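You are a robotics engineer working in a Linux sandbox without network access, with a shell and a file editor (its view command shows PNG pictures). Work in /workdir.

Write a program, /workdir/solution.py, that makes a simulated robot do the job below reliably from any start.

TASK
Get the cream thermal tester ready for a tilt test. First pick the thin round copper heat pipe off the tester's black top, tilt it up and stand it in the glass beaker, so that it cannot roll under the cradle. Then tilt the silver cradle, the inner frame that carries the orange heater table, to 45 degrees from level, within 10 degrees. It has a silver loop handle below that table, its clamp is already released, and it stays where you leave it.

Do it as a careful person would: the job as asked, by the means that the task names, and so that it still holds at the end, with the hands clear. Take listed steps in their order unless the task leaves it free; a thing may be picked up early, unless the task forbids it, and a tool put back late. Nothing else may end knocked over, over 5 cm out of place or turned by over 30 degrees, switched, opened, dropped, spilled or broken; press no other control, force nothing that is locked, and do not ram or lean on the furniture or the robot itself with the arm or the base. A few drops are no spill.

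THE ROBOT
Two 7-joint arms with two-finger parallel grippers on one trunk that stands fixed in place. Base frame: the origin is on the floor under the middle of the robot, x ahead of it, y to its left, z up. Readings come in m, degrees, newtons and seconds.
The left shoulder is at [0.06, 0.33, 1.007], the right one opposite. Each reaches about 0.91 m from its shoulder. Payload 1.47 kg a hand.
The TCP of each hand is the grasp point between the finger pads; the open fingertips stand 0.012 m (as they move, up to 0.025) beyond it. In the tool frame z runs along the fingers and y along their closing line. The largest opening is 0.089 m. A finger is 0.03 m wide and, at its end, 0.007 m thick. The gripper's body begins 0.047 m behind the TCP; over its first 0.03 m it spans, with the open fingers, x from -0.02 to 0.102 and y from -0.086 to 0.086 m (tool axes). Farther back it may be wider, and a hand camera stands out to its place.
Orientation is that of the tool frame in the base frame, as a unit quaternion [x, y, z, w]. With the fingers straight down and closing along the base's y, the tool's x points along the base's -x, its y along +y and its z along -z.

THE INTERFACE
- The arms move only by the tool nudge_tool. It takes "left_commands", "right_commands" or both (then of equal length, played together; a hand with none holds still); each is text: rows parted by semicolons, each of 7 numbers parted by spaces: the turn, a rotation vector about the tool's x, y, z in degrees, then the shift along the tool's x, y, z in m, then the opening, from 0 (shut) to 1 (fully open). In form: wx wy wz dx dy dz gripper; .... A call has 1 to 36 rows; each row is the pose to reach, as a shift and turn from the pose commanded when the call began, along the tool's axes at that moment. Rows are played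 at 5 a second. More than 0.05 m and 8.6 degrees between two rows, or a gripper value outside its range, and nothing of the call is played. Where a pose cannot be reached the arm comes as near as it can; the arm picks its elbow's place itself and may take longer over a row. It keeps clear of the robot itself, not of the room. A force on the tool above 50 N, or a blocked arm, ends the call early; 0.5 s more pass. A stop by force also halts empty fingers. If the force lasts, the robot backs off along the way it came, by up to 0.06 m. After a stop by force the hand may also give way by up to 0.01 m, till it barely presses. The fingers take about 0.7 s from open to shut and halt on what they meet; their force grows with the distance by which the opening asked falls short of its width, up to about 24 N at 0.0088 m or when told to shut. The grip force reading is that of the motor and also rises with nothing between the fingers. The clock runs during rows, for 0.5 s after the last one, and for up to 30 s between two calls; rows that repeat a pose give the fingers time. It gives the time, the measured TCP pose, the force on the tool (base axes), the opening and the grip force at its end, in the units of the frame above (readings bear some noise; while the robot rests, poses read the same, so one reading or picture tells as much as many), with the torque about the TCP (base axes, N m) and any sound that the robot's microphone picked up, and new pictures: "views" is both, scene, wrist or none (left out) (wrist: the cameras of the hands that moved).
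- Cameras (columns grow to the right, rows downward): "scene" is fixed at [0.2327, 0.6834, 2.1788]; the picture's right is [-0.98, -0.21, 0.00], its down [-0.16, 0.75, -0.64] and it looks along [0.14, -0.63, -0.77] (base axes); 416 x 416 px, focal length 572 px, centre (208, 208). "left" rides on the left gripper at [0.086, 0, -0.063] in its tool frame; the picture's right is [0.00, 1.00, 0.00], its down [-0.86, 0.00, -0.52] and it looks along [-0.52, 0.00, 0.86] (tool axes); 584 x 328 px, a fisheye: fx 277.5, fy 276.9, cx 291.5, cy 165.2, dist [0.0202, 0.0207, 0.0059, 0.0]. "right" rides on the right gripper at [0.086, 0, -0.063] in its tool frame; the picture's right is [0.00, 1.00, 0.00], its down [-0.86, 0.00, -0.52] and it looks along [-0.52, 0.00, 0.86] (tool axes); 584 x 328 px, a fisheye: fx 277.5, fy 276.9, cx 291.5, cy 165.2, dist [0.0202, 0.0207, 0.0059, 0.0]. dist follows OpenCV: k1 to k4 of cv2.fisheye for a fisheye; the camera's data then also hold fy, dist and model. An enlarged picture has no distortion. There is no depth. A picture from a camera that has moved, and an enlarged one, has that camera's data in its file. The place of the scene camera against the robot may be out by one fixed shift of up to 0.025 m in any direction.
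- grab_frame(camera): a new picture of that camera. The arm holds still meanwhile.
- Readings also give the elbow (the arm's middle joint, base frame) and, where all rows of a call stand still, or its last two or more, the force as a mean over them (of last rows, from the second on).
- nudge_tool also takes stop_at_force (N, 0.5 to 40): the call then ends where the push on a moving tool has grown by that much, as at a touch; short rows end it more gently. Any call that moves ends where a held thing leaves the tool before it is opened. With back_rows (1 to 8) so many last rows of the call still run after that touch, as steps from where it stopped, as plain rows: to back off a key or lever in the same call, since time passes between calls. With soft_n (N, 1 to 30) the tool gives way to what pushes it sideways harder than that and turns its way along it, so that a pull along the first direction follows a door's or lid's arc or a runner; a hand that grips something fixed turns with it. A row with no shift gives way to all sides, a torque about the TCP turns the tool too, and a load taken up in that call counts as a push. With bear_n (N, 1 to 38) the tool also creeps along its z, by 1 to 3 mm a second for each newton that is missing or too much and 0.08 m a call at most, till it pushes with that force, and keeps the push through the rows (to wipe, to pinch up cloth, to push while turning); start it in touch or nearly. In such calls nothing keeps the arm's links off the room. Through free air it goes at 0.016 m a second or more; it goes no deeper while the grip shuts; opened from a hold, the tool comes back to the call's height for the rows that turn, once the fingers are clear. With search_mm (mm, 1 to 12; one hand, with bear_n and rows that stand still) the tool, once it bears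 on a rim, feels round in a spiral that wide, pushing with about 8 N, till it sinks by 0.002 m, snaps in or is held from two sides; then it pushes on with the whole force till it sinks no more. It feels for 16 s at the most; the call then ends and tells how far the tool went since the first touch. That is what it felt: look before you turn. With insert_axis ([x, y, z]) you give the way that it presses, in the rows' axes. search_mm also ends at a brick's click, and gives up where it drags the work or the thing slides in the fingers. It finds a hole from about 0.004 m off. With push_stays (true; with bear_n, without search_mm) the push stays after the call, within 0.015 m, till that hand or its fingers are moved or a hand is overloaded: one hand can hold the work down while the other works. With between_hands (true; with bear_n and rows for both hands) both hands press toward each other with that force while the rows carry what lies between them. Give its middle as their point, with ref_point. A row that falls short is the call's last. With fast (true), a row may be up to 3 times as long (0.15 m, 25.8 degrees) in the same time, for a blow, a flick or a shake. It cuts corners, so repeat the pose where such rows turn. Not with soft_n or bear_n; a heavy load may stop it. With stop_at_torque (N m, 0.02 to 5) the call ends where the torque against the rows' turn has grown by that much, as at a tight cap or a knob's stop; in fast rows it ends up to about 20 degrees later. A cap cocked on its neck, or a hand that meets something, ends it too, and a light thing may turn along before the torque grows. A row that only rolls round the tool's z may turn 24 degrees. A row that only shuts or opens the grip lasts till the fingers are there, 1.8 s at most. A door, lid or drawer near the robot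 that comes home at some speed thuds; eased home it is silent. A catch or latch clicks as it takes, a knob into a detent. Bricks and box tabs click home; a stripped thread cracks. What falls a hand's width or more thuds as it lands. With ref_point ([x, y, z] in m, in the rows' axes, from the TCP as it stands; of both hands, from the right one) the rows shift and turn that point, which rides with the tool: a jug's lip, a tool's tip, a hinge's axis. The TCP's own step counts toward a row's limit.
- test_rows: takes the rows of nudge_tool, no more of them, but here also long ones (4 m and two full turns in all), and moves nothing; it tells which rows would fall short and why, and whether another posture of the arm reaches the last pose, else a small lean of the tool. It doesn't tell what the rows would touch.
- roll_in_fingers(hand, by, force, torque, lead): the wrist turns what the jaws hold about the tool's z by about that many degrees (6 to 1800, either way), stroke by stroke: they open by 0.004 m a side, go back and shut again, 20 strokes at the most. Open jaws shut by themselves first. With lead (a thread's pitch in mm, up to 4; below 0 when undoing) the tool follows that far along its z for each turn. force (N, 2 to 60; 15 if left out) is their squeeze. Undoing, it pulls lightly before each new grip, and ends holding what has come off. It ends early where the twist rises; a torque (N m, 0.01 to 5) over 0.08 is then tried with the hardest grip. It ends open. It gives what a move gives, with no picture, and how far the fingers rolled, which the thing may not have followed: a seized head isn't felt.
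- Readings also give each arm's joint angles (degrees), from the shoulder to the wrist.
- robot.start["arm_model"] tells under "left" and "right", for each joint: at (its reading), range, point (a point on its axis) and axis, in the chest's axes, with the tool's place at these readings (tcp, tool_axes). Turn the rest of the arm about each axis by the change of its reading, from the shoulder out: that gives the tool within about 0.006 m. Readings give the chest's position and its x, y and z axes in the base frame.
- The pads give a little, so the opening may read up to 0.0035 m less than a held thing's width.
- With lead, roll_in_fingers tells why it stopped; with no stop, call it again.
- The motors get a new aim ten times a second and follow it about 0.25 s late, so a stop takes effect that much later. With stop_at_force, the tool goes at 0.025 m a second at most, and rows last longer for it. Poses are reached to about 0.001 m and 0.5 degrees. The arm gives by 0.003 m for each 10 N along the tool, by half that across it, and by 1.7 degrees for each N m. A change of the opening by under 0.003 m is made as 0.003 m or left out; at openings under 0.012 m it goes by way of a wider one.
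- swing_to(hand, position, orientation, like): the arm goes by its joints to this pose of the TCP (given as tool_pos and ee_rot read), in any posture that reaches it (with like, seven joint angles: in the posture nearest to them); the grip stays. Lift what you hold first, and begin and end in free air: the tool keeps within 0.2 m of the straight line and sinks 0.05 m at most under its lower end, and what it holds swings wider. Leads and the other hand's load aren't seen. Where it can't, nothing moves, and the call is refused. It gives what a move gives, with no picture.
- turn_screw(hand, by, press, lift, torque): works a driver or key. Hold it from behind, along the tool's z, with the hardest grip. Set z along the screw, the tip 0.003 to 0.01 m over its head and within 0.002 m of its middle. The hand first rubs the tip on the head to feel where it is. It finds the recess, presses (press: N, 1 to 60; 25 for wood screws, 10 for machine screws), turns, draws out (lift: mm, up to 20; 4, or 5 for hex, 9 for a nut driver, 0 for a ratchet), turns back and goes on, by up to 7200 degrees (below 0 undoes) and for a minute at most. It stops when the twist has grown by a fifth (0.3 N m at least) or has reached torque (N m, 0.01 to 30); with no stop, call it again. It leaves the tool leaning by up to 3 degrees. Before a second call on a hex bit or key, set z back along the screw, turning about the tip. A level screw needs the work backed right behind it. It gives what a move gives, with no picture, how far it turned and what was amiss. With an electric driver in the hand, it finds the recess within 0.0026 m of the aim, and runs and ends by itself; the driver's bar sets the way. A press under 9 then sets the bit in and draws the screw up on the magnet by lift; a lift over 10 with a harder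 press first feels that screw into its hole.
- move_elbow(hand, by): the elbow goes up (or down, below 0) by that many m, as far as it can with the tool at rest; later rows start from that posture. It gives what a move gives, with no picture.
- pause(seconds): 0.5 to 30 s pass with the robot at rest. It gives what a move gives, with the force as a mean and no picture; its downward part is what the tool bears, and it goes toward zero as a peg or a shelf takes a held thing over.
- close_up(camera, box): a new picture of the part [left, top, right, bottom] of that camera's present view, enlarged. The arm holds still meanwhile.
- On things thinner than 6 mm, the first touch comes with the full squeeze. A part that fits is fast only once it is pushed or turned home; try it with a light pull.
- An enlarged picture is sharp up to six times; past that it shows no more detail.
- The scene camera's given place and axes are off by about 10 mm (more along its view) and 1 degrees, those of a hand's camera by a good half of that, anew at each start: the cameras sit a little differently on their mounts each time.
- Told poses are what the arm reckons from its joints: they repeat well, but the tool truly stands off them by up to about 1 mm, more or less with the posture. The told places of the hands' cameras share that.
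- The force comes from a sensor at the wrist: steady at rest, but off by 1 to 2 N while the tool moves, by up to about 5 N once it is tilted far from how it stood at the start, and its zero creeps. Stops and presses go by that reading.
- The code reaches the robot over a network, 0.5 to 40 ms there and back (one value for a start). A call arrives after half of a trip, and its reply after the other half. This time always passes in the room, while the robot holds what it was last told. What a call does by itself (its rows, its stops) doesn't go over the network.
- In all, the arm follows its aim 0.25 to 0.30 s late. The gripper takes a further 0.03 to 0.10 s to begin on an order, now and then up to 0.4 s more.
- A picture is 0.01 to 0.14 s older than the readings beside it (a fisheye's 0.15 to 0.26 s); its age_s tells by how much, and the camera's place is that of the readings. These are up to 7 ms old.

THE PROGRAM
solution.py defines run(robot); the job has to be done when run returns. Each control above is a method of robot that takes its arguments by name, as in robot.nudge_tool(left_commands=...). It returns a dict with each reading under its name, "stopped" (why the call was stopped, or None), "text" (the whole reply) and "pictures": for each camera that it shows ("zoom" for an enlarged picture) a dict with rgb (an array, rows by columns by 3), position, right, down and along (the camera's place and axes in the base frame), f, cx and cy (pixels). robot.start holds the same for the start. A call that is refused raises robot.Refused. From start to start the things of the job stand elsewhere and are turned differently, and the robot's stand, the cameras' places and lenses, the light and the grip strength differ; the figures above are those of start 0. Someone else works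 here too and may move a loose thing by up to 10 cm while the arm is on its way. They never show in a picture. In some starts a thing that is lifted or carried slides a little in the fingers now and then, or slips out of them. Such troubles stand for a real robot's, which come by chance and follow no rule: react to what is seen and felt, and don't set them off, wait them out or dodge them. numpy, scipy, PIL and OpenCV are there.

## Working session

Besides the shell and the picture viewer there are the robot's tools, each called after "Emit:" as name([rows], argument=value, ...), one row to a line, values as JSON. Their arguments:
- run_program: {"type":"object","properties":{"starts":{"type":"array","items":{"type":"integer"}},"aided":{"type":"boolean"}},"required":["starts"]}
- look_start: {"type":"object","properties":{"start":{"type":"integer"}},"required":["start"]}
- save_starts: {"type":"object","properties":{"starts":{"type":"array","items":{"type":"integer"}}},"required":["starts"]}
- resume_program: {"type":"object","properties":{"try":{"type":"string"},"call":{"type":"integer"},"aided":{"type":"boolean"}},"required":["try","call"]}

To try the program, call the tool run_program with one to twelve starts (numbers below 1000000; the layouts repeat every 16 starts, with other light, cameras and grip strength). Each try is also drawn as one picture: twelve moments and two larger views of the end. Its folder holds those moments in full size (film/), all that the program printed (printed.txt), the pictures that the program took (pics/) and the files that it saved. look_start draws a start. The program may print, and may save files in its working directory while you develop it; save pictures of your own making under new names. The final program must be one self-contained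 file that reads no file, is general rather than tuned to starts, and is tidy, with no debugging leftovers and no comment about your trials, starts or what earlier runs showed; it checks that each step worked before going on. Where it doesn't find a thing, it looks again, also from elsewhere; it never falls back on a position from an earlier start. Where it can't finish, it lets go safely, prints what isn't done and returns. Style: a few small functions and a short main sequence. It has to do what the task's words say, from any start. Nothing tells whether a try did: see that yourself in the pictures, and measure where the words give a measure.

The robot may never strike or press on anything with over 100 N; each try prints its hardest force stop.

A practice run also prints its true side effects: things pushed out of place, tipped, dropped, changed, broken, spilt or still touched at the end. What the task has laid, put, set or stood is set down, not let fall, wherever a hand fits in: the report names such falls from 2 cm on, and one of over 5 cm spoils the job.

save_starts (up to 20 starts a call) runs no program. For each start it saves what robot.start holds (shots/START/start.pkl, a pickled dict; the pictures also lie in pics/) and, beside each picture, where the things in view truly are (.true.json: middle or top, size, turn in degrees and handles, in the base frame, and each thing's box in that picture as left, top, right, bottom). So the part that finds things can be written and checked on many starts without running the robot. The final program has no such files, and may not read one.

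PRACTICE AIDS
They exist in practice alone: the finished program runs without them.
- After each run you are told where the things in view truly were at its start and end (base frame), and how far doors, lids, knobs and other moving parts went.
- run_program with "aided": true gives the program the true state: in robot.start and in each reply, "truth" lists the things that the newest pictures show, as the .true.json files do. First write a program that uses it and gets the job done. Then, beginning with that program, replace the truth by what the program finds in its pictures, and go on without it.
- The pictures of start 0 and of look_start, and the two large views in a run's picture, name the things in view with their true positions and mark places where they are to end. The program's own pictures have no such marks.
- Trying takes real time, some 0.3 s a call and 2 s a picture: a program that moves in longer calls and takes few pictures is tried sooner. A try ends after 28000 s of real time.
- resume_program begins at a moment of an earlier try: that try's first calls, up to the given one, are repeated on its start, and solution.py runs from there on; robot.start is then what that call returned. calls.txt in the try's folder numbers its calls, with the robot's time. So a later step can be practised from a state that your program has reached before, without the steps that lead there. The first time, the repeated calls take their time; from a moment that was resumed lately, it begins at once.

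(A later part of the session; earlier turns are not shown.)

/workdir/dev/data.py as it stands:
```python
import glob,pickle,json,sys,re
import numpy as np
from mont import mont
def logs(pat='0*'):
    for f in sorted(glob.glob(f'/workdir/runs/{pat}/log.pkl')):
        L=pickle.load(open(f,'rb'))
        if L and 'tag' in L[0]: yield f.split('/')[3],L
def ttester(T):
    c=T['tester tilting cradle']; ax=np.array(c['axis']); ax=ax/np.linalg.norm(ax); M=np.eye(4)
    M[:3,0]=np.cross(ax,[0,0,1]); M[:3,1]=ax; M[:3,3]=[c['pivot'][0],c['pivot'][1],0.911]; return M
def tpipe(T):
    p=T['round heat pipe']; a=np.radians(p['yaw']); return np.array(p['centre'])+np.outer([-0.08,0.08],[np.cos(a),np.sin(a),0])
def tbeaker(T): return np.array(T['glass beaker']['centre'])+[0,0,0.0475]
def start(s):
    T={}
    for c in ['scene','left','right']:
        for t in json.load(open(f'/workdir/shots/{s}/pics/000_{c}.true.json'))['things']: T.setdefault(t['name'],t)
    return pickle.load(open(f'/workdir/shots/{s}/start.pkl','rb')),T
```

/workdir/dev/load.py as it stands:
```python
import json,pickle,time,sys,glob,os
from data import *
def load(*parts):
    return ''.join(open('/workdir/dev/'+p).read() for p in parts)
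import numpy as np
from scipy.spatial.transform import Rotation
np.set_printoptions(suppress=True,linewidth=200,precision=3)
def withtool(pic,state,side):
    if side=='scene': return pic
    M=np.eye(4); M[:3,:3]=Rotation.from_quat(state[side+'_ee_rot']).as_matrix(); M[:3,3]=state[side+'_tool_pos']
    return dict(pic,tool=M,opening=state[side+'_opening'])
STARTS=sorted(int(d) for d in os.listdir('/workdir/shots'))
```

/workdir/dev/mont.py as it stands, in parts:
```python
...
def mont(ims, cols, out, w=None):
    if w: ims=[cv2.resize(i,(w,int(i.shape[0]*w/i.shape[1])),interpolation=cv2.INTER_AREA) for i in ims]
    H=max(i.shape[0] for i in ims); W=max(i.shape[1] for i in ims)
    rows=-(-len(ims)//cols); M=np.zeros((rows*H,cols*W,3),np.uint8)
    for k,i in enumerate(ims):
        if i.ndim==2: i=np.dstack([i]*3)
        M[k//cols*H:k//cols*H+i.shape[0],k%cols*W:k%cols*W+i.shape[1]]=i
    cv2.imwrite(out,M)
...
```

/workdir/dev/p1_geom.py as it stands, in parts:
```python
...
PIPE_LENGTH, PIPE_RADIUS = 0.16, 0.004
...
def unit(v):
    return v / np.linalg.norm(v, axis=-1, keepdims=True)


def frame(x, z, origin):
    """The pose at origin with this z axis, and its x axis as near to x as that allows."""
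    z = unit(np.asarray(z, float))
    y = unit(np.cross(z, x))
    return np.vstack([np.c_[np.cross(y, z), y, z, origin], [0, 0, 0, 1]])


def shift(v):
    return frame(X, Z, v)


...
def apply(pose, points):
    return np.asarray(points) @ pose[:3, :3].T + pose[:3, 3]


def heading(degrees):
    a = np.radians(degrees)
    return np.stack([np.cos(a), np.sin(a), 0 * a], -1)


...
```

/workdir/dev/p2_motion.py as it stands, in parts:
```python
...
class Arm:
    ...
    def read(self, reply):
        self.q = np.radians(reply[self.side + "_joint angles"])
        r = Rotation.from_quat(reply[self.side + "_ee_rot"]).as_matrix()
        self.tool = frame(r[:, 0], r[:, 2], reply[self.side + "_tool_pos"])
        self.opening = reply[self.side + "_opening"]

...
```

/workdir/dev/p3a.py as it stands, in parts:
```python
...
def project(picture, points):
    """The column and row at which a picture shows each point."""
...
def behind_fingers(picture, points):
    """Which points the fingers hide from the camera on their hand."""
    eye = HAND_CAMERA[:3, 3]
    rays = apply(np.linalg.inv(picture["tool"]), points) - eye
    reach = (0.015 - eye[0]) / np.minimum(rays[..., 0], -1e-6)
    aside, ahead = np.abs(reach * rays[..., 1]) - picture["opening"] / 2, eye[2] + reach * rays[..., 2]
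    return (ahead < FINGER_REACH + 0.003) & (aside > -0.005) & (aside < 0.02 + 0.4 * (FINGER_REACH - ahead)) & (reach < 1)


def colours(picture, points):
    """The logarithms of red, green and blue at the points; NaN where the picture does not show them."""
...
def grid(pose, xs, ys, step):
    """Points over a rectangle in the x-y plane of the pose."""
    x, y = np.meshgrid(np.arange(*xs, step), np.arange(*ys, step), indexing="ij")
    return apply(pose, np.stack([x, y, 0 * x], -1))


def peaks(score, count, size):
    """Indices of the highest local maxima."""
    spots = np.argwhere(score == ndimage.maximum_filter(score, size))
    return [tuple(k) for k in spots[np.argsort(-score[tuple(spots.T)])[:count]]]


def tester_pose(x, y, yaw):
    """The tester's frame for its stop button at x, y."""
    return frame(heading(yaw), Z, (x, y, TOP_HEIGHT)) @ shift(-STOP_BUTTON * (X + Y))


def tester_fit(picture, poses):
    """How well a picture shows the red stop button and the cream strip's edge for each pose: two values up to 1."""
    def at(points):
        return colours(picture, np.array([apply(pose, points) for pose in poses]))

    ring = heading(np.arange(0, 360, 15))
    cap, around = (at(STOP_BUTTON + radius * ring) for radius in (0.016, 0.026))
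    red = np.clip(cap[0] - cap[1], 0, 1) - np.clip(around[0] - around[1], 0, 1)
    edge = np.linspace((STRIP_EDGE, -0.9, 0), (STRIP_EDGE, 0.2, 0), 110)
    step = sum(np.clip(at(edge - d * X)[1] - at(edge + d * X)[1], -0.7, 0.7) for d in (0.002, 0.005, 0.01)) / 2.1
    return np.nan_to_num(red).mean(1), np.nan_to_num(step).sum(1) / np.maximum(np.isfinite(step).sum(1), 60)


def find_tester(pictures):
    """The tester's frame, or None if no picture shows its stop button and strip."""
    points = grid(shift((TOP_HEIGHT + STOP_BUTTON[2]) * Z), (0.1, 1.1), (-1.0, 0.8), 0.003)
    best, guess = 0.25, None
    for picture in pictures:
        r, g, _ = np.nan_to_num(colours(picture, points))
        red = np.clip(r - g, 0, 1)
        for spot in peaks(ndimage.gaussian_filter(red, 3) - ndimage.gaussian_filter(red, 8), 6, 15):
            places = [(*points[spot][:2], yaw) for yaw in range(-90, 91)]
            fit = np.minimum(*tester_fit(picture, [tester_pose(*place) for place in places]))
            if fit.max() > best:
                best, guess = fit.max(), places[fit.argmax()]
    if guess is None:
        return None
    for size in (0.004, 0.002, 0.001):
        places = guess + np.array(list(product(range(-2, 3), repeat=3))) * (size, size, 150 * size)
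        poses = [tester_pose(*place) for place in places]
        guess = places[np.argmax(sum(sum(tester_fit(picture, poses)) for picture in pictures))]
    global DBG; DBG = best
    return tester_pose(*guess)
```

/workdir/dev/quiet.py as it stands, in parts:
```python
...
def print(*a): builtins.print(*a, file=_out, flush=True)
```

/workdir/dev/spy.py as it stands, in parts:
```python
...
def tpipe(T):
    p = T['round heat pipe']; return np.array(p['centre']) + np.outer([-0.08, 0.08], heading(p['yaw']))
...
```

Emit:
resume_program(try="011_start32", call=56)

```text
start 32: the program ran to its end; ended at 78 s after 5 calls; force stops 0; side effects: none; picture: runs/015_start32/film.png
truly, at the start (base frame, m): round heat pipe middle [0.547, -0.115, 0.915], turned -129.0 degrees; glass beaker middle [0.502, -0.405, 0.959], turned -62.0 degrees; tester tilting cradle middle [0.617, 0.221, 1.227], turned to -0.0 degrees (shut 0.0, open 90.0); tester cold plate ram middle [0.618, 0.211, 1.346], slid to 0.0 (shut 0.0, open 0.093); thermal tester start button middle [0.46, 0.35, 0.913], slid to -0.0 (shut 0.0, open 0.004); thermal tester stop button middle [0.46, 0.23, 0.913], slid to -0.0 (shut 0.0, open 0.004); thermal tester emergency stop middle [0.46, -0.195, 0.934], slid to 0.0 (shut 0.0, open 0.008); lid middle [0.665, -0.255, 1.016], turned -145.0 degrees; alcohol spray bottle trigger middle [0.727, -0.217, 1.115], turned to -0.0 degrees (shut 0.0, open 20.0); grease tub middle [0.665, -0.255, 0.966], turned -145.0 degrees
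truly, at the end (base frame, m): glass beaker middle [0.502, -0.406, 0.959], turned -62.0 degrees; tester tilting cradle middle [0.617, 0.221, 1.227], turned to -0.0 degrees (shut 0.0, open 90.0); thermal tester start button middle [0.46, 0.35, 0.913], slid to -0.0 (shut 0.0, open 0.004); tester cold plate ram middle [0.618, 0.211, 1.346], slid to 0.0 (shut 0.0, open 0.093)
truly, parts that move: tester tilting cradle turns from 0 (shut) to 90 (open) degrees: -0 at the start, -0 to -0 on the way, -0 at the end; tester cold plate ram slides from 0 (shut) to 93 (open) mm: 0 at the start, 0 to 0 on the way, 0 at the end; thermal tester start button slides from 0 (shut) to 4 (open) mm: -0 at the start, -0 to -0 on the way, -0 at the end; thermal tester stop button slides from 0 (shut) to 4 (open) mm: -0 at the start, -0 to -0 on the way, -0 at the end; thermal tester emergency stop slides from 0 (shut) to 8 (open) mm: 0 at the start, 0 to 0 on the way, 0 at the end; alcohol spray bottle trigger turns from 0 (shut) to 20 (open) degrees: -0 at the start, -0 to -0 on the way, -0 at the end
```

```bash
cd /workdir/runs; cat $(ls -d 01[4-9]* | tail -1)/trace.txt | cut -c1-250
```

```text
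from [-36. -42.  47. 166.  40.  -9. 108.] goal [ -9. -50.  50. 174.  40. -36.  95.] 1
   [ -9. -50.  50. 174.  40. -36.  95.] sag 0.0 gap 0.038 False
from [-36. -42.  47. 166.  40.  -9. 108.] goal [ -9. -51.  50. 174.  40. -36.  96.] 1
   [ -9. -51.  50. 174.  40. -36.  96.] sag 0.0 gap 0.038 False
from [-36. -42.  47. 166.  40.  -9. 108.] goal [-11. -52.  50. 175.  37. -35.  98.] 1
   [-11. -52.  50. 175.  37. -35.  98.] sag 0.0 gap 0.039 False
from [-36. -42.  47. 166.  40.  -9. 108.] goal [ -7. -48.  49. 174.  44. -38.  91.] 1
   [ -7. -48.  49. 174.  44. -38.  91.] sag 0.0 gap 0.037 False
from [-36. -42.  47. 166.  40.  -9. 108.] goal [-11. -53.  50. 175.  36. -34. 100.] 1
   [-11. -53.  50. 175.  36. -34. 100.] sag 0.0 gap 0.039 False
```

```bash
cd /workdir/dev; cat > tv2.py <<'E'
from load import *
exec(load('p1_geom.py','p2_motion.py','p3a.py'))
ims=[]
for name,L in list(logs('011*'))[::2]:
    tt=ttester(L[0]['truth'] if 'tester tilting cradle' in L[0]['truth'] else L[-1]['truth'])
    pts=grid(tt@shift(0.004*Z),(-0.25,0.3),(-0.9,0.1),0.002)
    for e in L:
        if e['tag']=='survey' or (e['tag']=='start' and e['cam']=='right'):
            c=colours(withtool(e['pic'],e['state'],e['cam']),pts); im=np.nan_to_num(np.exp(c)-12,nan=0); im[2][np.isnan(c[0])]=90
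            ims.append(np.clip(im[::-1].transpose(1,2,0),0,255).astype(np.uint8)[::-1,::-1])
mont(ims,4,'../v/m.png')
E
python tv2.py
```

```text
(no output)
```

View /workdir/v/m.png

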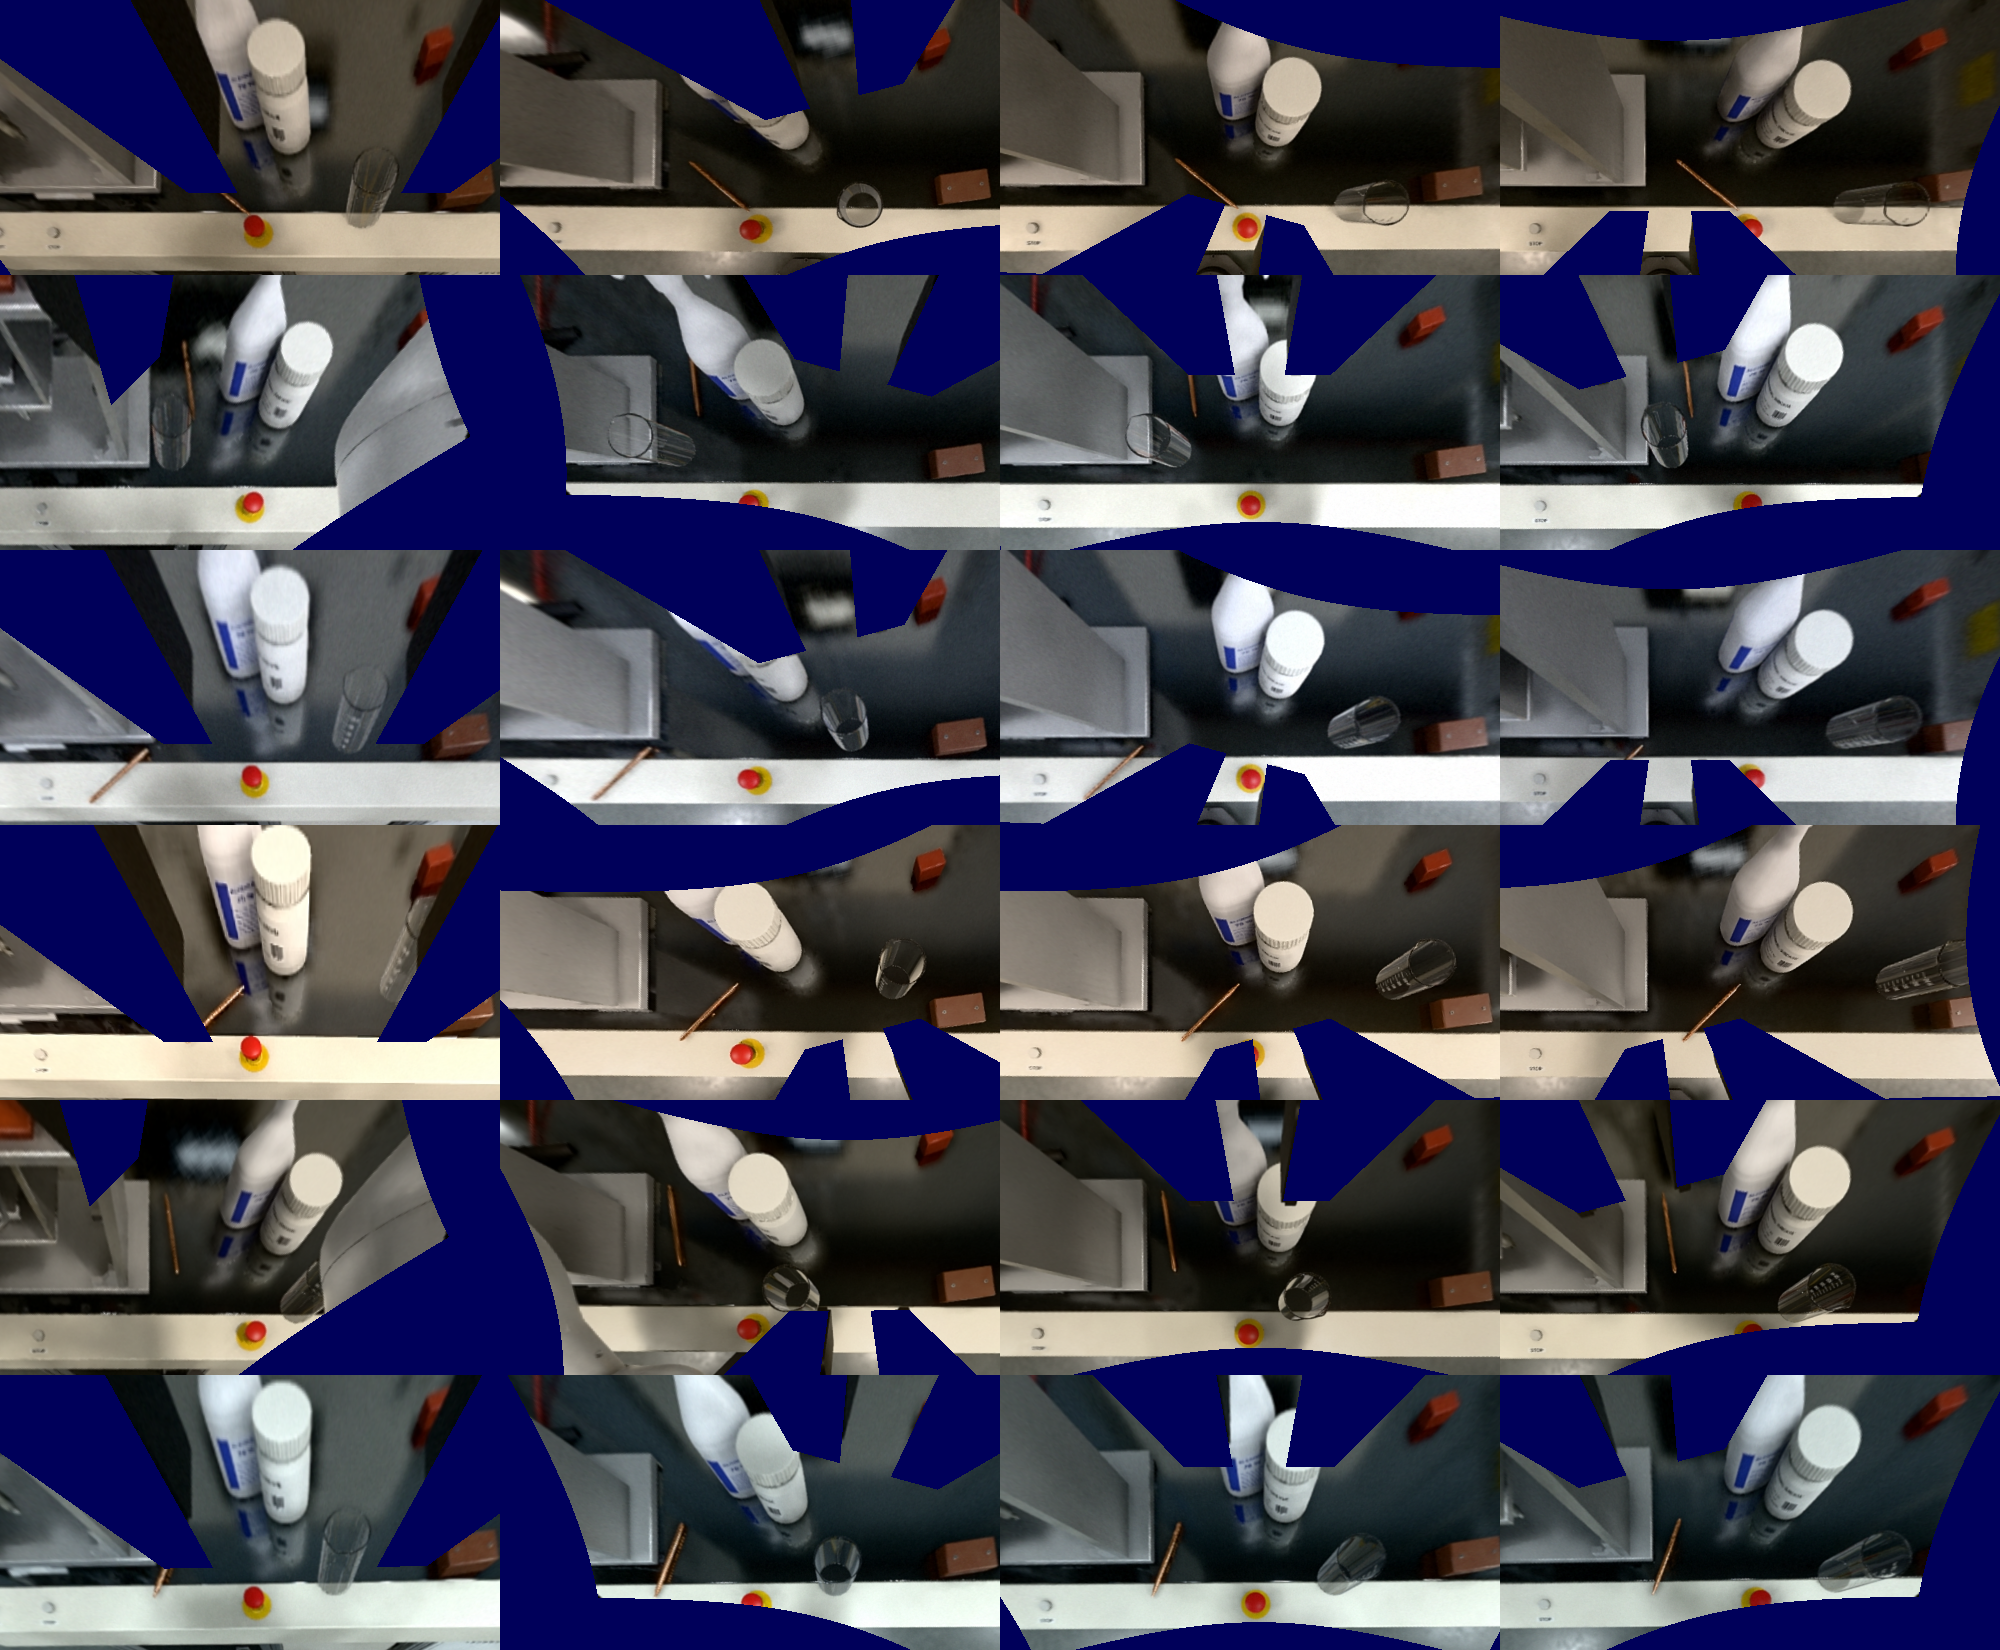

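```bash
cd /workdir/dev; python - <<'E'
s=open('p3a.py').read()
s=s.replace("aside > -0.005)","aside > -0.005 - 0.2 * picture[\"opening\"])")
s=s.replace('''def tester_pose(''','''def climb(score, guess, steps):
    """The three numbers near the guess at which the score, a function of rows of them, is highest, and that score."""
    for scale in (1, 1, 0.5, 0.25):
        tries = guess + scale * np.array(steps) * list(product((0, -1, 1, -2, 2), repeat=3))
        values = score(tries)
        guess = tries[values.argmax()]
    return guess, values.max()


def tester_pose(''')
a=s.index("    for size in (0.004"); 
s=s[:a]+'''    place, _ = climb(lambda places: sum(sum(tester_fit(picture, places)) for picture in pictures), guess, (0.004, 0.004, 0.6))
    return tester_pose(*place)

'''
s=s.replace("def tester_fit(picture, poses):","def tester_fit(picture, places):").replace("for each pose:","for each place:")
s=s.replace("np.array([apply(pose, points) for pose in poses])","np.array([apply(pose, points) for pose in poses])").replace("    ring = heading(np.arange(0, 360, 15))","    poses = [tester_pose(*place) for place in places]\n    ring = heading(np.arange(0, 360, 15))")
s=s.replace("tester_fit(picture, [tester_pose(*place) for place in places])","tester_fit(picture, places)")
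open('p3a.py','w').write(s)
E
cat > p3b.py <<'E'

def pipe_fit(picture, ends):
    """How well a picture shows a copper line between each pair of ends: up to 0.7, and 0 where it is hidden."""
    points = np.linspace(ends[:, 0], ends[:, 1], 40, axis=1)
    across = unit(np.cross((ends[:, 1] - ends[:, 0])[:, None], points - picture["position"]))
    left, *middle, right = (np.subtract(*colours(picture, points + d * across)[:2])
                            for d in (-0.009, -0.002, 0.002, 0.009))
    ridge = np.mean(middle, 0) - np.fmax(left, right)
    return np.nan_to_num(np.tanh(np.maximum(ridge, 0) / 0.15) - 0.3).mean(1)


def find_pipe(picture, plane, xs, ys):
    """The ends of the pipe if it lies within a rectangle of the plane, and how well they fit the picture."""
    def ends(places):
        half = PIPE_LENGTH / 2 * heading(places[:, 2])
        return apply(plane, (places * (X + Y))[:, None] + np.stack([-half, half], 1))

    spots = grid(np.eye(4), xs, ys, 0.002)
    copper = np.nan_to_num(np.subtract(*colours(picture, apply(plane, spots))[:2]))
    thin = ndimage.gaussian_filter(copper - ndimage.grey_opening(copper, 9), 1)
    places = np.array([(*spots[k][:2], a) for k in peaks(thin, 150, 5) for a in range(0, 180, 3)])
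    place, fit = climb(lambda p: pipe_fit(picture, ends(p)), places[pipe_fit(picture, ends(places)).argmax()],
                       (0.004, 0.004, 1.5))
    return ends(place[None])[0], fit


def ring_fit(picture, points, radius):
    """For each point of a level grid, how well the picture's edges follow a circle around it: up to 1."""
    step = np.linalg.norm(points[0, 1] - points[0, 0])
    grey = colours(picture, points).mean(0)
    along, across = np.nan_to_num(np.gradient(ndimage.gaussian_filter(grey, 0.7)))
    edges = (along + 1j * across) ** 2
    edges /= np.abs(edges) + EPS ** 2
    offsets = np.arange(-int(radius / step) - 4, int(radius / step) + 5) * step
    spokes = offsets[:, None] + 1j * offsets
    ring = np.exp(-((np.abs(spokes) - radius) / WID) ** 2)
    return fftconvolve(edges, ring * np.exp(-2j * np.angle(spokes)) / ring.sum(), "same").real

E
cat > tv3.py <<'E'
from load import *
exec(load('p1_geom.py','p2_motion.py','p3a.py','p3b.py'))
for name,L in logs(sys.argv[1]):
    tt=ttester(L[-1]['truth']); out=[name[-2:]]; t0=time.time()
    for e in L:
        if e['tag'] in('survey','pick') or (e['tag']=='start' and e['cam']=='right'):
            if 'round heat pipe' not in e['truth']: continue
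            p=withtool(e['pic'],e['state'],e['cam']); tp=tpipe(e['truth'])
            ends,fit=find_pipe(p,tt@shift(0.004*Z),(-0.22,0.3),(-0.9,0.1))
            if (ends[1]-ends[0])@(tp[1]-tp[0])<0: ends=ends[::-1]
            u=unit(tp[1]-tp[0]); d=ends.mean(0)-tp.mean(0); v=np.cross(Z,u)
            out.append('%s %.2f(%d,%d,%d)'%(e['tag'][:2],fit,1000*d@u,1000*d@v,np.degrees(np.arcsin(unit(ends[1]-ends[0])@v))))
    print(*out,round(time.time()-t0,1))
E
python tv3.py '011*'
```

```text
32 st 0.17(6,0,3) su 0.56(6,12,0) su 0.46(-550,61,-55) su 0.07(86,-26,40) pi 0.64(0,8,0) pi 0.07(106,72,-44) pi 0.57(-6,6,0) pi 0.59(-1,4,-1) 2.3
33 st 0.29(-8,-20,-1) su 0.27(-9,13,-2) su 0.29(-7,2,-6) su 0.30(210,43,9) pi 0.65(12,0,0) pi 0.56(15,1,1) pi 0.62(14,0,0) pi 0.59(11,1,1) pi 0.64(11,-1,0) pi 0.56(16,0,0) 2.8
34 st 0.53(-3,-3,0) su 0.67(-208,-274,-4) su 0.61(-236,-277,-12) su 0.50(6,-5,0) pi 0.42(-2,1,1) pi 0.45(-5,2,0) 1.5
35 st 0.60(6,2,0) su 0.67(-463,142,-50) su 0.60(0,4,0) su 0.38(-1,0,-2) pi 0.59(1,1,-1) pi 0.50(-22,1,0) pi 0.48(-1,1,0) pi 0.44(10,1,-1) 2.3
36 st 0.30(-24,-9,4) su 0.61(171,409,55) su 0.58(2,2,-1) su 0.09(194,-163,-62) pi 0.60(-5,-4,0) pi 0.67(198,428,51) pi 0.61(0,-4,0) pi 0.60(-6,-3,0) pi 0.61(-2,-4,0) pi 0.61(-3,-3,0) 2.7
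37 st 0.64(8,-6,0) su 0.62(328,581,15) su 0.50(355,579,-1) su 0.45(5,11,5) pi 0.67(3,-6,0) pi 0.58(-6,-3,0) pi 0.67(3,-5,0) pi 0.60(0,-4,0) 2.2
38 st 0.31(127,103,61) su 0.46(1,2,-4) su 0.41(-7,2,-4) su 0.34(-7,11,0) pi 0.30(-24,4,0) pi 0.57(1,-1,1) 1.7
39 st 0.58(-12,3,0) su 0.61(12,-1,0) su 0.63(10,0,0) su 0.36(8,0,0) pi 0.62(-1,-3,0) pi 0.63(-1,-3,0) 1.6
40 st 0.60(-3,3,0) su 0.60(283,235,-1) su 0.67(311,245,-12) su 0.68(-8,7,0) pi 0.68(-7,8,0) pi 0.58(-9,5,1) pi 0.67(-12,7,0) pi 0.59(-15,5,1) pi 0.67(-12,5,0) pi 0.63(-14,5,1) 2.7
41 st 0.54(0,10,-1) su 0.52(9,7,-1) su 0.54(4,1,0) su 0.19(-17,427,36) pi 0.60(-4,-1,0) pi 0.58(-4,-2,-1) 1.6
42 st 0.43(-182,70,37) su 0.70(-238,-355,24) su 0.40(-273,-378,13) su 0.34(-162,352,-40) pi 0.66(-3,3,1) pi 0.65(-6,3,0) 1.6
43 st 0.53(0,4,0) su 0.49(144,-411,85) su 0.59(-9,2,0) su 0.36(-6,0,1) pi 0.53(3,-4,0) pi 0.36(-81,14,1) 1.7
```

```bash
cd /workdir/dev; python - <<'E'
s=open('p3b.py').read()
s=s.replace('''    left, *middle, right = (np.subtract(*colours(picture, points + d * across)[:2])
                            for d in (-0.009, -0.002, 0.002, 0.009))
    ridge = np.mean(middle, 0) - np.fmax(left, right)
    return np.nan_to_num(np.tanh(np.maximum(ridge, 0) / 0.15) - 0.3).mean(1)''','''    left, *middle, right = (-np.diff(colours(picture, points + d * across), axis=0) for d in (-0.01, -0.002, 0.002, 0.01))
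    red, yellow = np.mean(middle, 0) - np.fmax(left, right)
    ridge = np.minimum(red, 3 * yellow + 0.1 - 0.6 * red)
    return np.nan_to_num(np.tanh(np.maximum(ridge, 0) / 0.12) - 0.3).mean(1)''')
open('p3b.py','w').write(s)
E
python tv3.py '011*'; python tv3.py '009*'
```

```text
32 st 0.22(4,0,2) su 0.62(4,12,0) su 0.46(-12,0,0) su 0.17(-4,-5,0) pi 0.66(-1,9,0) pi 0.10(-114,-254,79) pi 0.62(-3,5,-1) pi 0.60(-1,4,0) 2.3
33 st 0.39(0,-22,-3) su 0.49(-9,13,-2) su 0.41(-8,0,-4) su 0.28(-19,-3,0) pi 0.66(12,0,0) pi 0.55(23,2,2) pi 0.65(10,0,0) pi 0.60(17,2,1) pi 0.67(11,0,0) pi 0.56(19,2,0) 2.9
34 st 0.62(1,-3,0) su 0.46(41,9,1) su 0.39(11,0,1) su 0.50(6,-4,0) pi 0.41(361,509,82) pi 0.45(-9,4,0) 1.8
35 st 0.62(6,1,0) su 0.63(3,12,0) su 0.57(-2,6,0) su 0.22(4,-1,-2) pi 0.60(-1,1,0) pi 0.48(-33,0,1) pi 0.45(1,1,-1) pi 0.41(-1,0,-4) 2.4
36 st 0.42(8,-6,3) su 0.57(18,-11,-2) su 0.64(3,2,-1) su 0.08(22,10,-10) pi 0.63(-1,-5,-1) pi 0.49(-11,-4,-1) pi 0.65(-1,-5,0) pi 0.50(-7,-3,0) pi 0.65(-2,-4,0) pi 0.59(-7,-3,0) 3.2
37 st 0.67(7,-7,0) su 0.49(7,-6,0) su 0.49(1,6,0) su 0.64(0,9,2) pi 0.69(3,-5,0) pi 0.62(1,-4,-1) pi 0.69(3,-5,0) pi 0.62(0,-4,0) 2.4
38 st 0.45(135,115,61) su 0.45(32,1,1) su 0.38(-18,1,-6) su 0.37(0,12,0) pi 0.31(-26,4,0) pi 0.57(4,-2,1) 1.8
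39 st 0.62(-13,2,-1) su 0.65(12,-1,0) su 0.66(8,-1,1) su 0.38(12,-1,0) pi 0.64(-2,-4,0) pi 0.64(-1,-3,0) 1.9
40 st 0.66(-7,3,-1) su 0.59(22,-10,-1) su 0.52(30,5,0) su 0.69(-7,7,0) pi 0.69(-9,8,-1) pi 0.64(-3,4,1) pi 0.69(-13,9,0) pi 0.63(-5,5,1) pi 0.68(-11,6,0) pi 0.63(-2,6,1) 3.3
41 st 0.59(2,10,0) su 0.58(8,6,-1) su 0.60(4,1,0) su 0.19(-8,434,37) pi 0.64(-4,-1,0) pi 0.60(-3,-3,-1) 1.7
42 st 0.44(-189,65,36) su 0.40(-32,16,5) su 0.49(-25,9,0) su 0.22(-153,385,-51) pi 0.68(-3,3,1) pi 0.55(-6,2,0) 1.9
43 st 0.59(0,4,0) su 0.59(-11,6,0) su 0.63(-9,2,0) su 0.38(-6,0,1) pi 0.54(0,-5,0) pi 0.36(-79,15,1) 2.1
17 su 0.25(-33,-10,-1) su 0.69(0,-1,0) pi 0.69(0,-1,0) pi 0.54(-20,-3,0) pi 0.68(-1,3,-1) pi 0.69(-1,3,0) 2.1
18 su 0.13(-23,454,-20) su 0.04(220,458,14) pi 0.58(-4,-1,1) pi 0.53(-27,-2,2) pi 0.62(-3,-2,1) pi 0.34(-67,-10,2) 2.0
19 su 0.39(9,-5,0) su 0.53(0,-5,0) pi 0.68(2,3,0) pi 0.32(-2,-19,0) pi 0.49(-23,6,0) pi 0.61(3,2,1) 2.1
20 su 0.56(2,1,0) su 0.24(169,435,53) pi 0.66(-3,1,2) pi 0.46(-30,-2,1) 1.3
21 su 0.44(-22,3,1) su 0.29(-117,63,-38) pi 0.65(-2,-2,0) pi 0.54(-17,-3,2) 1.2
22 su 0.36(30,2,0) su 0.36(-15,-7,0) pi 0.31(9,-1,-4) pi 0.60(-8,-5,-1) pi 0.52(2,-6,0) pi 0.62(0,-3,0) pi 0.42(-19,-2,0) pi 0.58(-9,-3,1) 2.3
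23 su 0.64(0,5,0) su 0.49(16,6,1) pi 0.69(1,0,0) pi 0.20(-27,10,0) pi 0.67(3,0,0) pi 0.57(14,0,-2) 1.8
24 su 0.32(44,0,-1) su 0.14(62,-510,-48) pi 0.69(-2,0,0) pi 0.60(4,-1,1) pi 0.68(0,0,0) pi 0.62(-1,-1,1) pi 0.68(-6,0,0) pi 0.63(-1,-1,1) 2.5
```

```bash
cd /workdir/dev; cat > tv4.py <<'E'
from load import *
exec(load('p1_geom.py','p2_motion.py','p3a.py','p3b.py'))
ims=[]
for spec in sys.argv[1:]:
    pat,tag,k=spec.split(':')
    name,L=next(logs(pat)); tt=ttester(L[-1]['truth'])
    e=[e for e in L if e['tag']==tag and e['cam']=='right'][int(k)]
    p=withtool(e['pic'],e['state'],e['cam']); tp=tpipe(e['truth'])
    ends,fit=find_pipe(p,tt@shift(0.004*Z),(-0.22,0.3),(-0.9,0.1))
    im=np.ascontiguousarray(p['rgb'][...,::-1])
    for E,c in((tp,(0,255,0)),(ends,(255,0,255))):
        for u,v in np.array(project(p,E)).T: cv2.circle(im,(int(u),int(v)),4,c,1)
    cv2.putText(im,spec+' %.2f'%fit,(5,15),0,0.5,(0,255,255)); ims.append(im)
mont(ims,3,'../v/m.png')
E
python tv4.py 009*20:pick:1 009*17:pick:1 011*38:pick:0 011*34:pick:0 011*34:survey:0 011*42:survey:0 011*42:start:0 011*33:pick:1 011*38:survey:0
```

```text
(no output)
```

View /workdir/v/m.png

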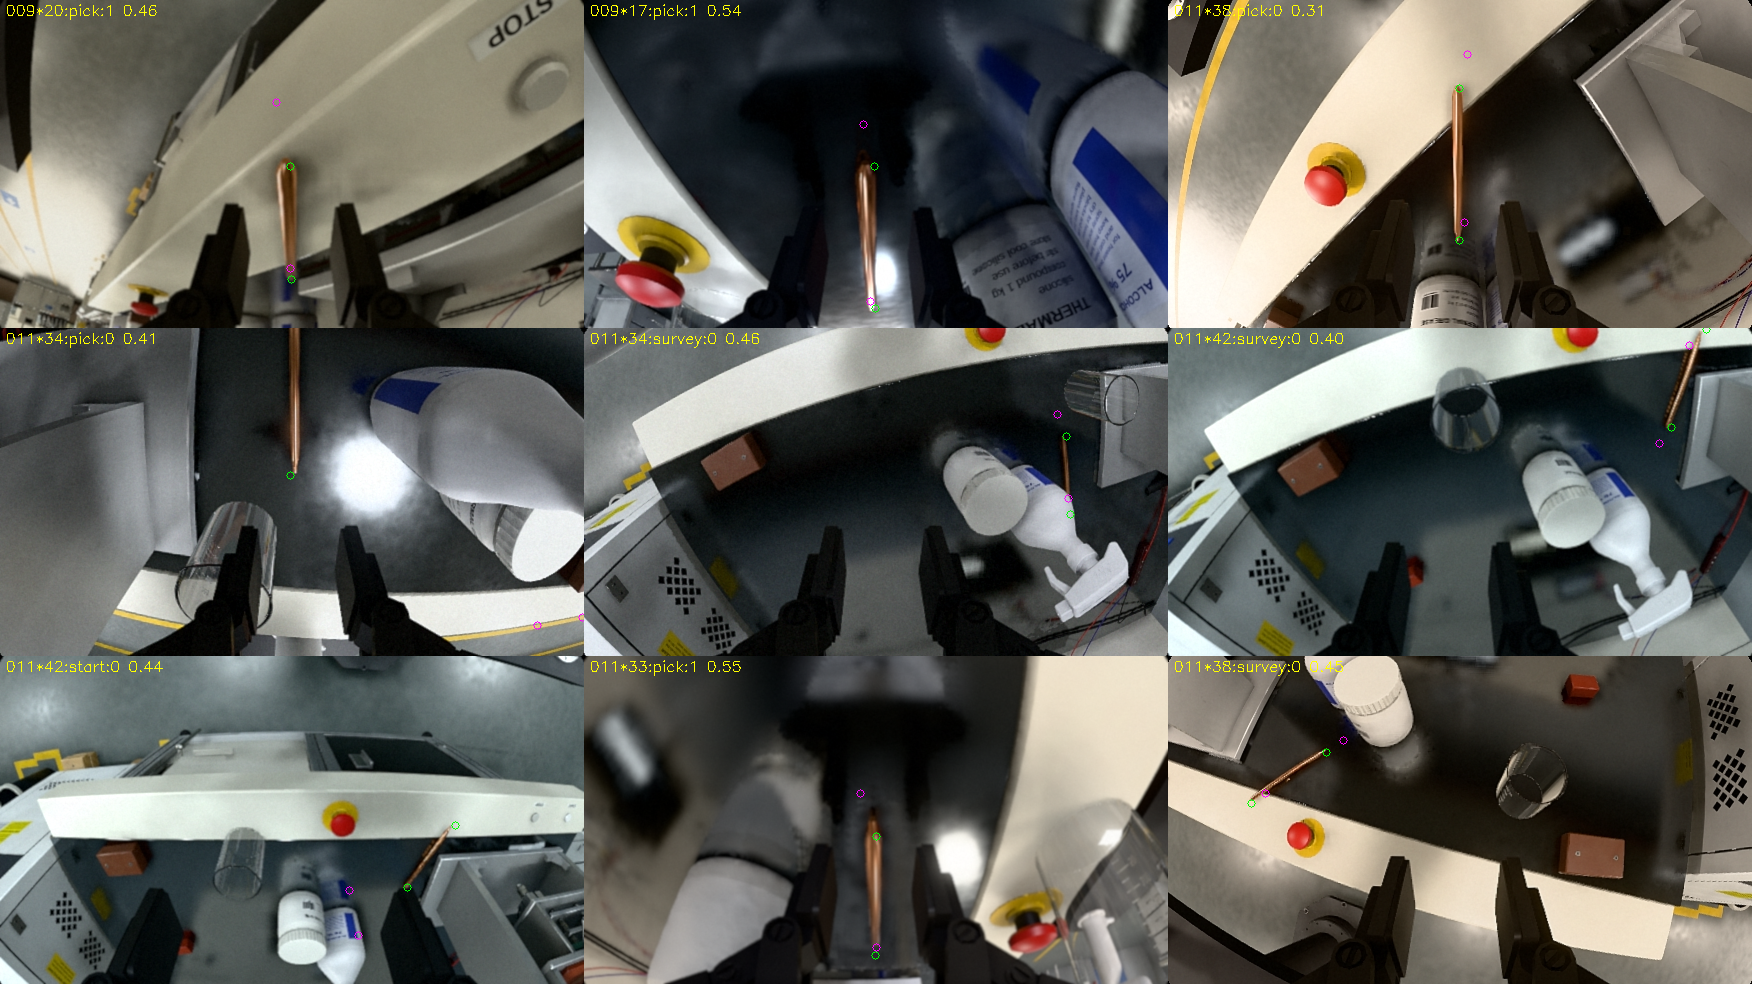

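```bash
cd /workdir/dev; python - <<'E'
s=open('p3b.py').read()
a=s.index("    across = unit("); b=s.index("def find_pipe")
s=s[:a]+'''    rays = points - picture["position"]
    across = unit(np.cross((ends[:, 1] - ends[:, 0])[:, None], rays))
    left, *middle, right = (-np.diff(colours(picture, points + d * across), axis=0)
                            for d in (-0.01, -0.0025, 0, 0.0025, 0.01))
    tint = (np.mean(middle, 0) + np.max(middle, 0)) / 2
    red, yellow = tint - np.fmax(left, right)
    copper = np.minimum.reduce([red, tint[0], 3 * yellow + 0.2 - 0.6 * red]) - 0.03
    return np.average(np.nan_to_num(np.tanh(np.maximum(copper, 0) / 0.1) - 0.3), 1, 1 / (rays ** 2).sum(-1))


'''+s[b:]
open('p3b.py','w').write(s)
E
python tv3.py '011*'; python tv3.py '009*'
```

```text
32 st 0.29(6,0,2) su 0.65(6,11,0) su 0.51(-6,0,0) su 0.38(-8,0,0) pi 0.68(-1,7,1) pi 0.10(98,63,-33) pi 0.66(-4,6,0) pi 0.62(-17,4,0) 3.0
33 st 0.37(-3,-18,0) su 0.55(-9,13,-2) su 0.50(-11,1,-4) su 0.36(-23,-2,-1) pi 0.67(10,0,0) pi 0.60(6,1,1) pi 0.66(10,0,0) pi 0.63(3,1,1) pi 0.68(11,-1,0) pi 0.61(2,2,0) 3.7
34 st 0.65(1,-3,0) su 0.46(6,8,4) su 0.40(2,0,2) su 0.52(6,-5,0) pi 0.47(-5,0,1) pi 0.46(47,6,3) 2.3
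35 st 0.61(5,1,0) su 0.64(0,12,0) su 0.63(-4,6,0) su 0.33(-21,0,-2) pi 0.64(-1,1,0) pi 0.58(-50,4,2) pi 0.49(3,3,3) pi 0.44(11,3,0) 3.1
36 st 0.46(8,-6,3) su 0.60(18,-11,-2) su 0.66(3,2,-1) su 0.11(22,10,-10) pi 0.67(-1,-3,0) pi 0.62(-1,-5,-1) pi 0.67(0,-3,0) pi 0.63(-2,-5,-1) pi 0.66(0,-2,-1) pi 0.65(-2,-3,0) 3.5
37 st 0.66(7,-6,0) su 0.50(7,-6,0) su 0.49(2,6,1) su 0.65(1,9,3) pi 0.69(3,-5,0) pi 0.60(25,-4,-1) pi 0.69(1,-5,0) pi 0.65(3,-6,-2) 3.1
38 st 0.41(135,115,61) su 0.63(0,2,-4) su 0.49(-7,1,-4) su 0.24(16,6,5) pi 0.43(17,4,-1) pi 0.59(24,-1,1) 2.1
39 st 0.65(-11,3,-1) su 0.68(10,-2,0) su 0.68(9,0,1) su 0.37(7,-1,0) pi 0.67(-3,-5,0) pi 0.67(2,-3,0) 2.3
40 st 0.67(-10,4,0) su 0.69(4,-10,-1) su 0.70(-2,5,0) su 0.70(-8,7,0) pi 0.70(-9,8,-1) pi 0.64(19,6,2) pi 0.70(-13,9,0) pi 0.68(-8,5,1) pi 0.69(-12,6,0) pi 0.68(-9,6,1) 3.6
41 st 0.61(-3,9,-1) su 0.62(3,8,-1) su 0.63(4,1,0) su 0.14(60,-1,0) pi 0.67(-4,-1,-1) pi 0.63(-11,-3,0) 2.4
42 st 0.21(-9,33,-21) su 0.49(-2,15,0) su 0.49(-25,9,0) su 0.22(-63,6,1) pi 0.53(-188,544,-53) pi 0.61(-11,4,0) 2.2
43 st 0.60(1,5,-1) su 0.62(-11,6,0) su 0.64(-9,2,1) su 0.36(-7,-2,3) pi 0.55(0,-7,0) pi 0.46(-85,13,4) 2.3
17 su 0.49(-31,-11,0) su 0.69(1,0,0) pi 0.69(-3,0,0) pi 0.57(-2,-5,-1) pi 0.69(3,3,0) pi 0.68(3,4,-1) 2.3
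18 su 0.27(-70,482,-38) su 0.06(224,460,16) pi 0.63(-4,-1,0) pi 0.59(-11,-1,2) pi 0.64(-3,-2,0) pi 0.44(-6,-8,1) 2.3
19 su 0.52(-3,-3,0) su 0.57(-4,-5,0) pi 0.69(3,2,0) pi 0.44(-5,-20,-5) pi 0.58(-23,6,0) pi 0.64(4,2,2) 2.3
20 su 0.61(3,0,0) su 0.33(172,436,53) pi 0.69(-3,1,1) pi 0.50(29,-4,0) 1.5
21 su 0.51(6,4,1) su 0.40(327,567,11) pi 0.66(1,-2,0) pi 0.60(25,-1,2) 1.5
22 su 0.43(1,1,2) su 0.57(-4,-7,0) pi 0.45(17,2,0) pi 0.61(25,-4,0) pi 0.57(2,-6,0) pi 0.66(0,-3,0) pi 0.38(60,-5,0) pi 0.59(13,-3,0) 3.1
23 su 0.65(0,5,0) su 0.53(16,6,1) pi 0.70(2,-2,0) pi 0.32(4,7,-3) pi 0.69(0,-2,-2) pi 0.60(24,0,2) 2.4
24 su 0.37(46,0,1) su 0.11(60,-507,-47) pi 0.69(-1,0,0) pi 0.66(0,3,-1) pi 0.70(0,0,0) pi 0.67(-1,-2,0) pi 0.69(-2,1,0) pi 0.66(-3,0,2) 3.1
```

```bash
cd /workdir/dev; python - <<'E'
s=open('p3b.py').read()
a=s.index("def pipe_fit"); b=s.index("def ring_fit")
s=s[:a]+'''def pipe_fit(picture, ends, nearness=0):
    """How well a picture shows a copper line between each pair of ends: up to 0.7, and 0 where it is hidden."""
    points = np.linspace(ends[:, 0], ends[:, 1], 48, axis=1)
    rays = points - picture["position"]
    across = unit(np.cross((ends[:, 1] - ends[:, 0])[:, None], rays))
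    left, *middle, right = (-np.diff(colours(picture, points + d * across), axis=0)
                            for d in (-0.01, -0.0025, 0, 0.0025, 0.01))
    tint = (np.mean(middle, 0) + np.max(middle, 0)) / 2
    red, yellow = tint - np.fmax(left, right)
    copper = np.minimum.reduce([red, tint[0], 3 * yellow + 0.2 - 0.6 * red]) - 0.03
    evidence = np.nan_to_num(np.tanh(np.maximum(copper, 0) / 0.1) - 0.3)
    return (evidence / np.linalg.norm(rays, axis=-1) ** nearness).mean(1)


def find_pipe(picture, plane, xs, ys):
    """The ends of the pipe if it lies within a rectangle of the plane, and how well they fit the picture."""
    def ends(places):
        half = PIPE_LENGTH / 2 * heading(places[:, 2])
        return apply(plane, (places * (X + Y))[:, None] + np.stack([-half, half], 1))

    spots = grid(np.eye(4), xs, ys, 0.002)
    red = np.subtract(*colours(picture, apply(plane, spots))[:2])
    red = np.nan_to_num(red, nan=1)
    thin = ndimage.gaussian_filter(red - ndimage.grey_opening(red, 9), 1)
    places = np.array([(*spots[k][:2], a) for k in peaks(thin, 200, 5) for a in range(0, 180, 3)])
    place, _ = climb(lambda p: pipe_fit(picture, ends(p)), places[pipe_fit(picture, ends(places)).argmax()],
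                     (0.003, 0.003, 1.5))
    slid = ends(place + np.outer(np.arange(-0.06, 0.06, 0.002), heading(place[2])))
    best = slid[pipe_fit(picture, slid, nearness=2).argmax()]
    return best, pipe_fit(picture, best[None])[0]


'''+s[b:]
open('p3b.py','w').write(s)
E
python tv3.py '011*'; python tv3.py '009*'
```

```text
32 st 0.24(13,0,1) su 0.65(9,12,0) su 0.57(-14,0,0) su 0.35(-16,-4,0) pi 0.67(1,7,1) pi 0.10(196,-20,-48) pi 0.67(0,7,-1) pi 0.59(0,4,0) 4.2
33 st 0.38(-1,-21,-5) su 0.61(5,13,-2) su 0.51(-7,1,-4) su 0.36(-30,-3,0) pi 0.66(10,0,0) pi 0.58(19,2,1) pi 0.65(10,0,0) pi 0.61(10,3,0) pi 0.68(10,0,0) pi 0.59(17,2,0) 5.6
34 st 0.66(5,-4,0) su 0.43(10,8,4) su 0.38(5,1,1) su 0.49(4,-5,0) pi 0.46(-4,1,0) pi 0.43(-3,4,0) 3.1
35 st 0.61(5,1,0) su 0.64(3,11,1) su 0.62(-2,6,0) su 0.36(-7,0,-2) pi 0.61(-2,2,0) pi 0.53(-34,0,0) pi 0.51(5,1,-1) pi 0.46(11,3,0) 4.2
36 st 0.47(1,-6,6) su 0.60(17,-10,-2) su 0.66(3,1,0) su 0.08(0,16,-12) pi 0.65(-2,-4,0) pi 0.56(-3,-4,-1) pi 0.66(0,-3,0) pi 0.56(-6,-5,-1) pi 0.66(0,-2,0) pi 0.60(-2,-3,0) 5.4
37 st 0.67(7,-6,0) su 0.51(5,-6,-1) su 0.50(2,6,0) su 0.65(2,8,3) pi 0.69(1,-6,0) pi 0.61(-1,-4,-2) pi 0.69(1,-6,0) pi 0.62(1,-4,-1) 4.2
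38 st 0.46(143,128,61) su 0.60(3,3,-1) su 0.46(-21,1,-4) su 0.47(24,12,0) pi 0.39(18,4,0) pi 0.61(-1,-3,0) 3.2
39 st 0.64(-11,2,0) su 0.68(10,-2,0) su 0.68(9,-1,1) su 0.39(9,-3,0) pi 0.66(-4,-4,-1) pi 0.65(-7,-4,-1) 3.1
40 st 0.67(-10,3,-1) su 0.69(3,-10,-1) su 0.69(-6,5,0) su 0.70(-8,8,0) pi 0.69(-11,9,-1) pi 0.65(-14,3,0) pi 0.69(-14,9,0) pi 0.66(-17,5,2) pi 0.69(-15,5,0) pi 0.67(-12,5,1) 5.5
41 st 0.61(1,10,0) su 0.62(7,6,0) su 0.62(4,1,0) su 0.15(37,0,-3) pi 0.66(-4,-1,-1) pi 0.60(-1,-2,-1) 3.1
42 st 0.19(-14,20,-7) su 0.46(-2,19,5) su 0.54(-8,9,0) su 0.34(-10,8,1) pi 0.66(-4,3,0) pi 0.58(-7,4,0) 3.4
43 st 0.59(0,5,-1) su 0.62(-11,5,0) su 0.63(-9,1,0) su 0.38(-6,-2,3) pi 0.55(1,-7,0) pi 0.38(-45,16,1) 3.2
17 su 0.52(-17,-10,-1) su 0.69(0,0,0) pi 0.69(-3,0,0) pi 0.54(-9,-3,0) pi 0.69(4,4,0) pi 0.67(5,4,-1) 3.3
18 su 0.24(-72,483,-38) su 0.05(216,457,17) pi 0.60(-3,-1,0) pi 0.56(-11,-1,2) pi 0.62(-3,-2,0) pi 0.35(-35,-8,2) 3.7
19 su 0.52(-2,-3,0) su 0.56(-4,-5,0) pi 0.69(2,2,0) pi 0.33(-2,-20,-3) pi 0.68(6,5,-1) pi 0.61(3,3,1) 3.4
20 su 0.61(4,1,0) su 0.31(170,435,53) pi 0.69(-3,2,1) pi 0.56(-2,-3,0) 2.1
21 su 0.50(4,4,2) su 0.39(314,564,12) pi 0.66(0,-2,0) pi 0.59(1,-2,2) 2.2
22 su 0.41(21,2,0) su 0.56(-3,-6,0) pi 0.39(17,0,-3) pi 0.61(0,-5,-1) pi 0.56(1,-6,0) pi 0.63(-1,-3,0) pi 0.62(-2,-4,0) pi 0.59(-10,-4,0) 4.3
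23 su 0.66(0,4,0) su 0.51(13,5,2) pi 0.69(0,-2,0) pi 0.23(12,7,-2) pi 0.69(-1,-2,-2) pi 0.62(0,1,-1) 3.1
24 su 0.37(9,1,-3) su 0.14(61,-509,-48) pi 0.69(-4,0,0) pi 0.65(-3,3,-1) pi 0.69(-1,0,2) pi 0.67(-5,-2,0) pi 0.69(-2,0,0) pi 0.67(-5,-2,0) 4.2
```

```bash
cd /workdir/dev; cat > tv5.py <<'E'
from load import *
exec(load('p1_geom.py','p2_motion.py','p3a.py','p3b.py'))
ims=[]
for spec in sys.argv[1:]:
    pat,tag,k=spec.split(':')
    name,L=next(logs(pat)); e=[e for e in L if e['tag']==tag and e['cam']=='right'][int(k)]
    p=withtool(e['pic'],e['state'],e['cam']); tp=tpipe(e['truth'])
    pts=grid(frame(tp[1]-tp[0],Z,tp.mean(0)),(-0.11,0.11),(-0.025,0.025),0.0005)
    c=np.nan_to_num(colours(p,pts),nan=3)
    ims+=[np.clip(np.exp(c)-12,0,255)[::-1].transpose(1,2,0).astype(np.uint8)]+[np.clip(v*300+80,0,255).astype(np.uint8) for v in (c[0]-c[1],c[1]-c[2])]
mont(ims,18,'../v/m.png')
E
python tv5.py 011*38:pick:0 009*22:pick:0 011*34:pick:0 011*35:pick:2 011*42:start:0 011*41:survey:2 011*38:start:0 011*33:start:0 011*32:pick:0 011*36:survey:2 009*20:pick:1 011*43:pick:0; cp ../v/m.png ../v/m2.png; python tv4.py 011*38:start:0 009*24:survey:1
```

```text
(no output)
```

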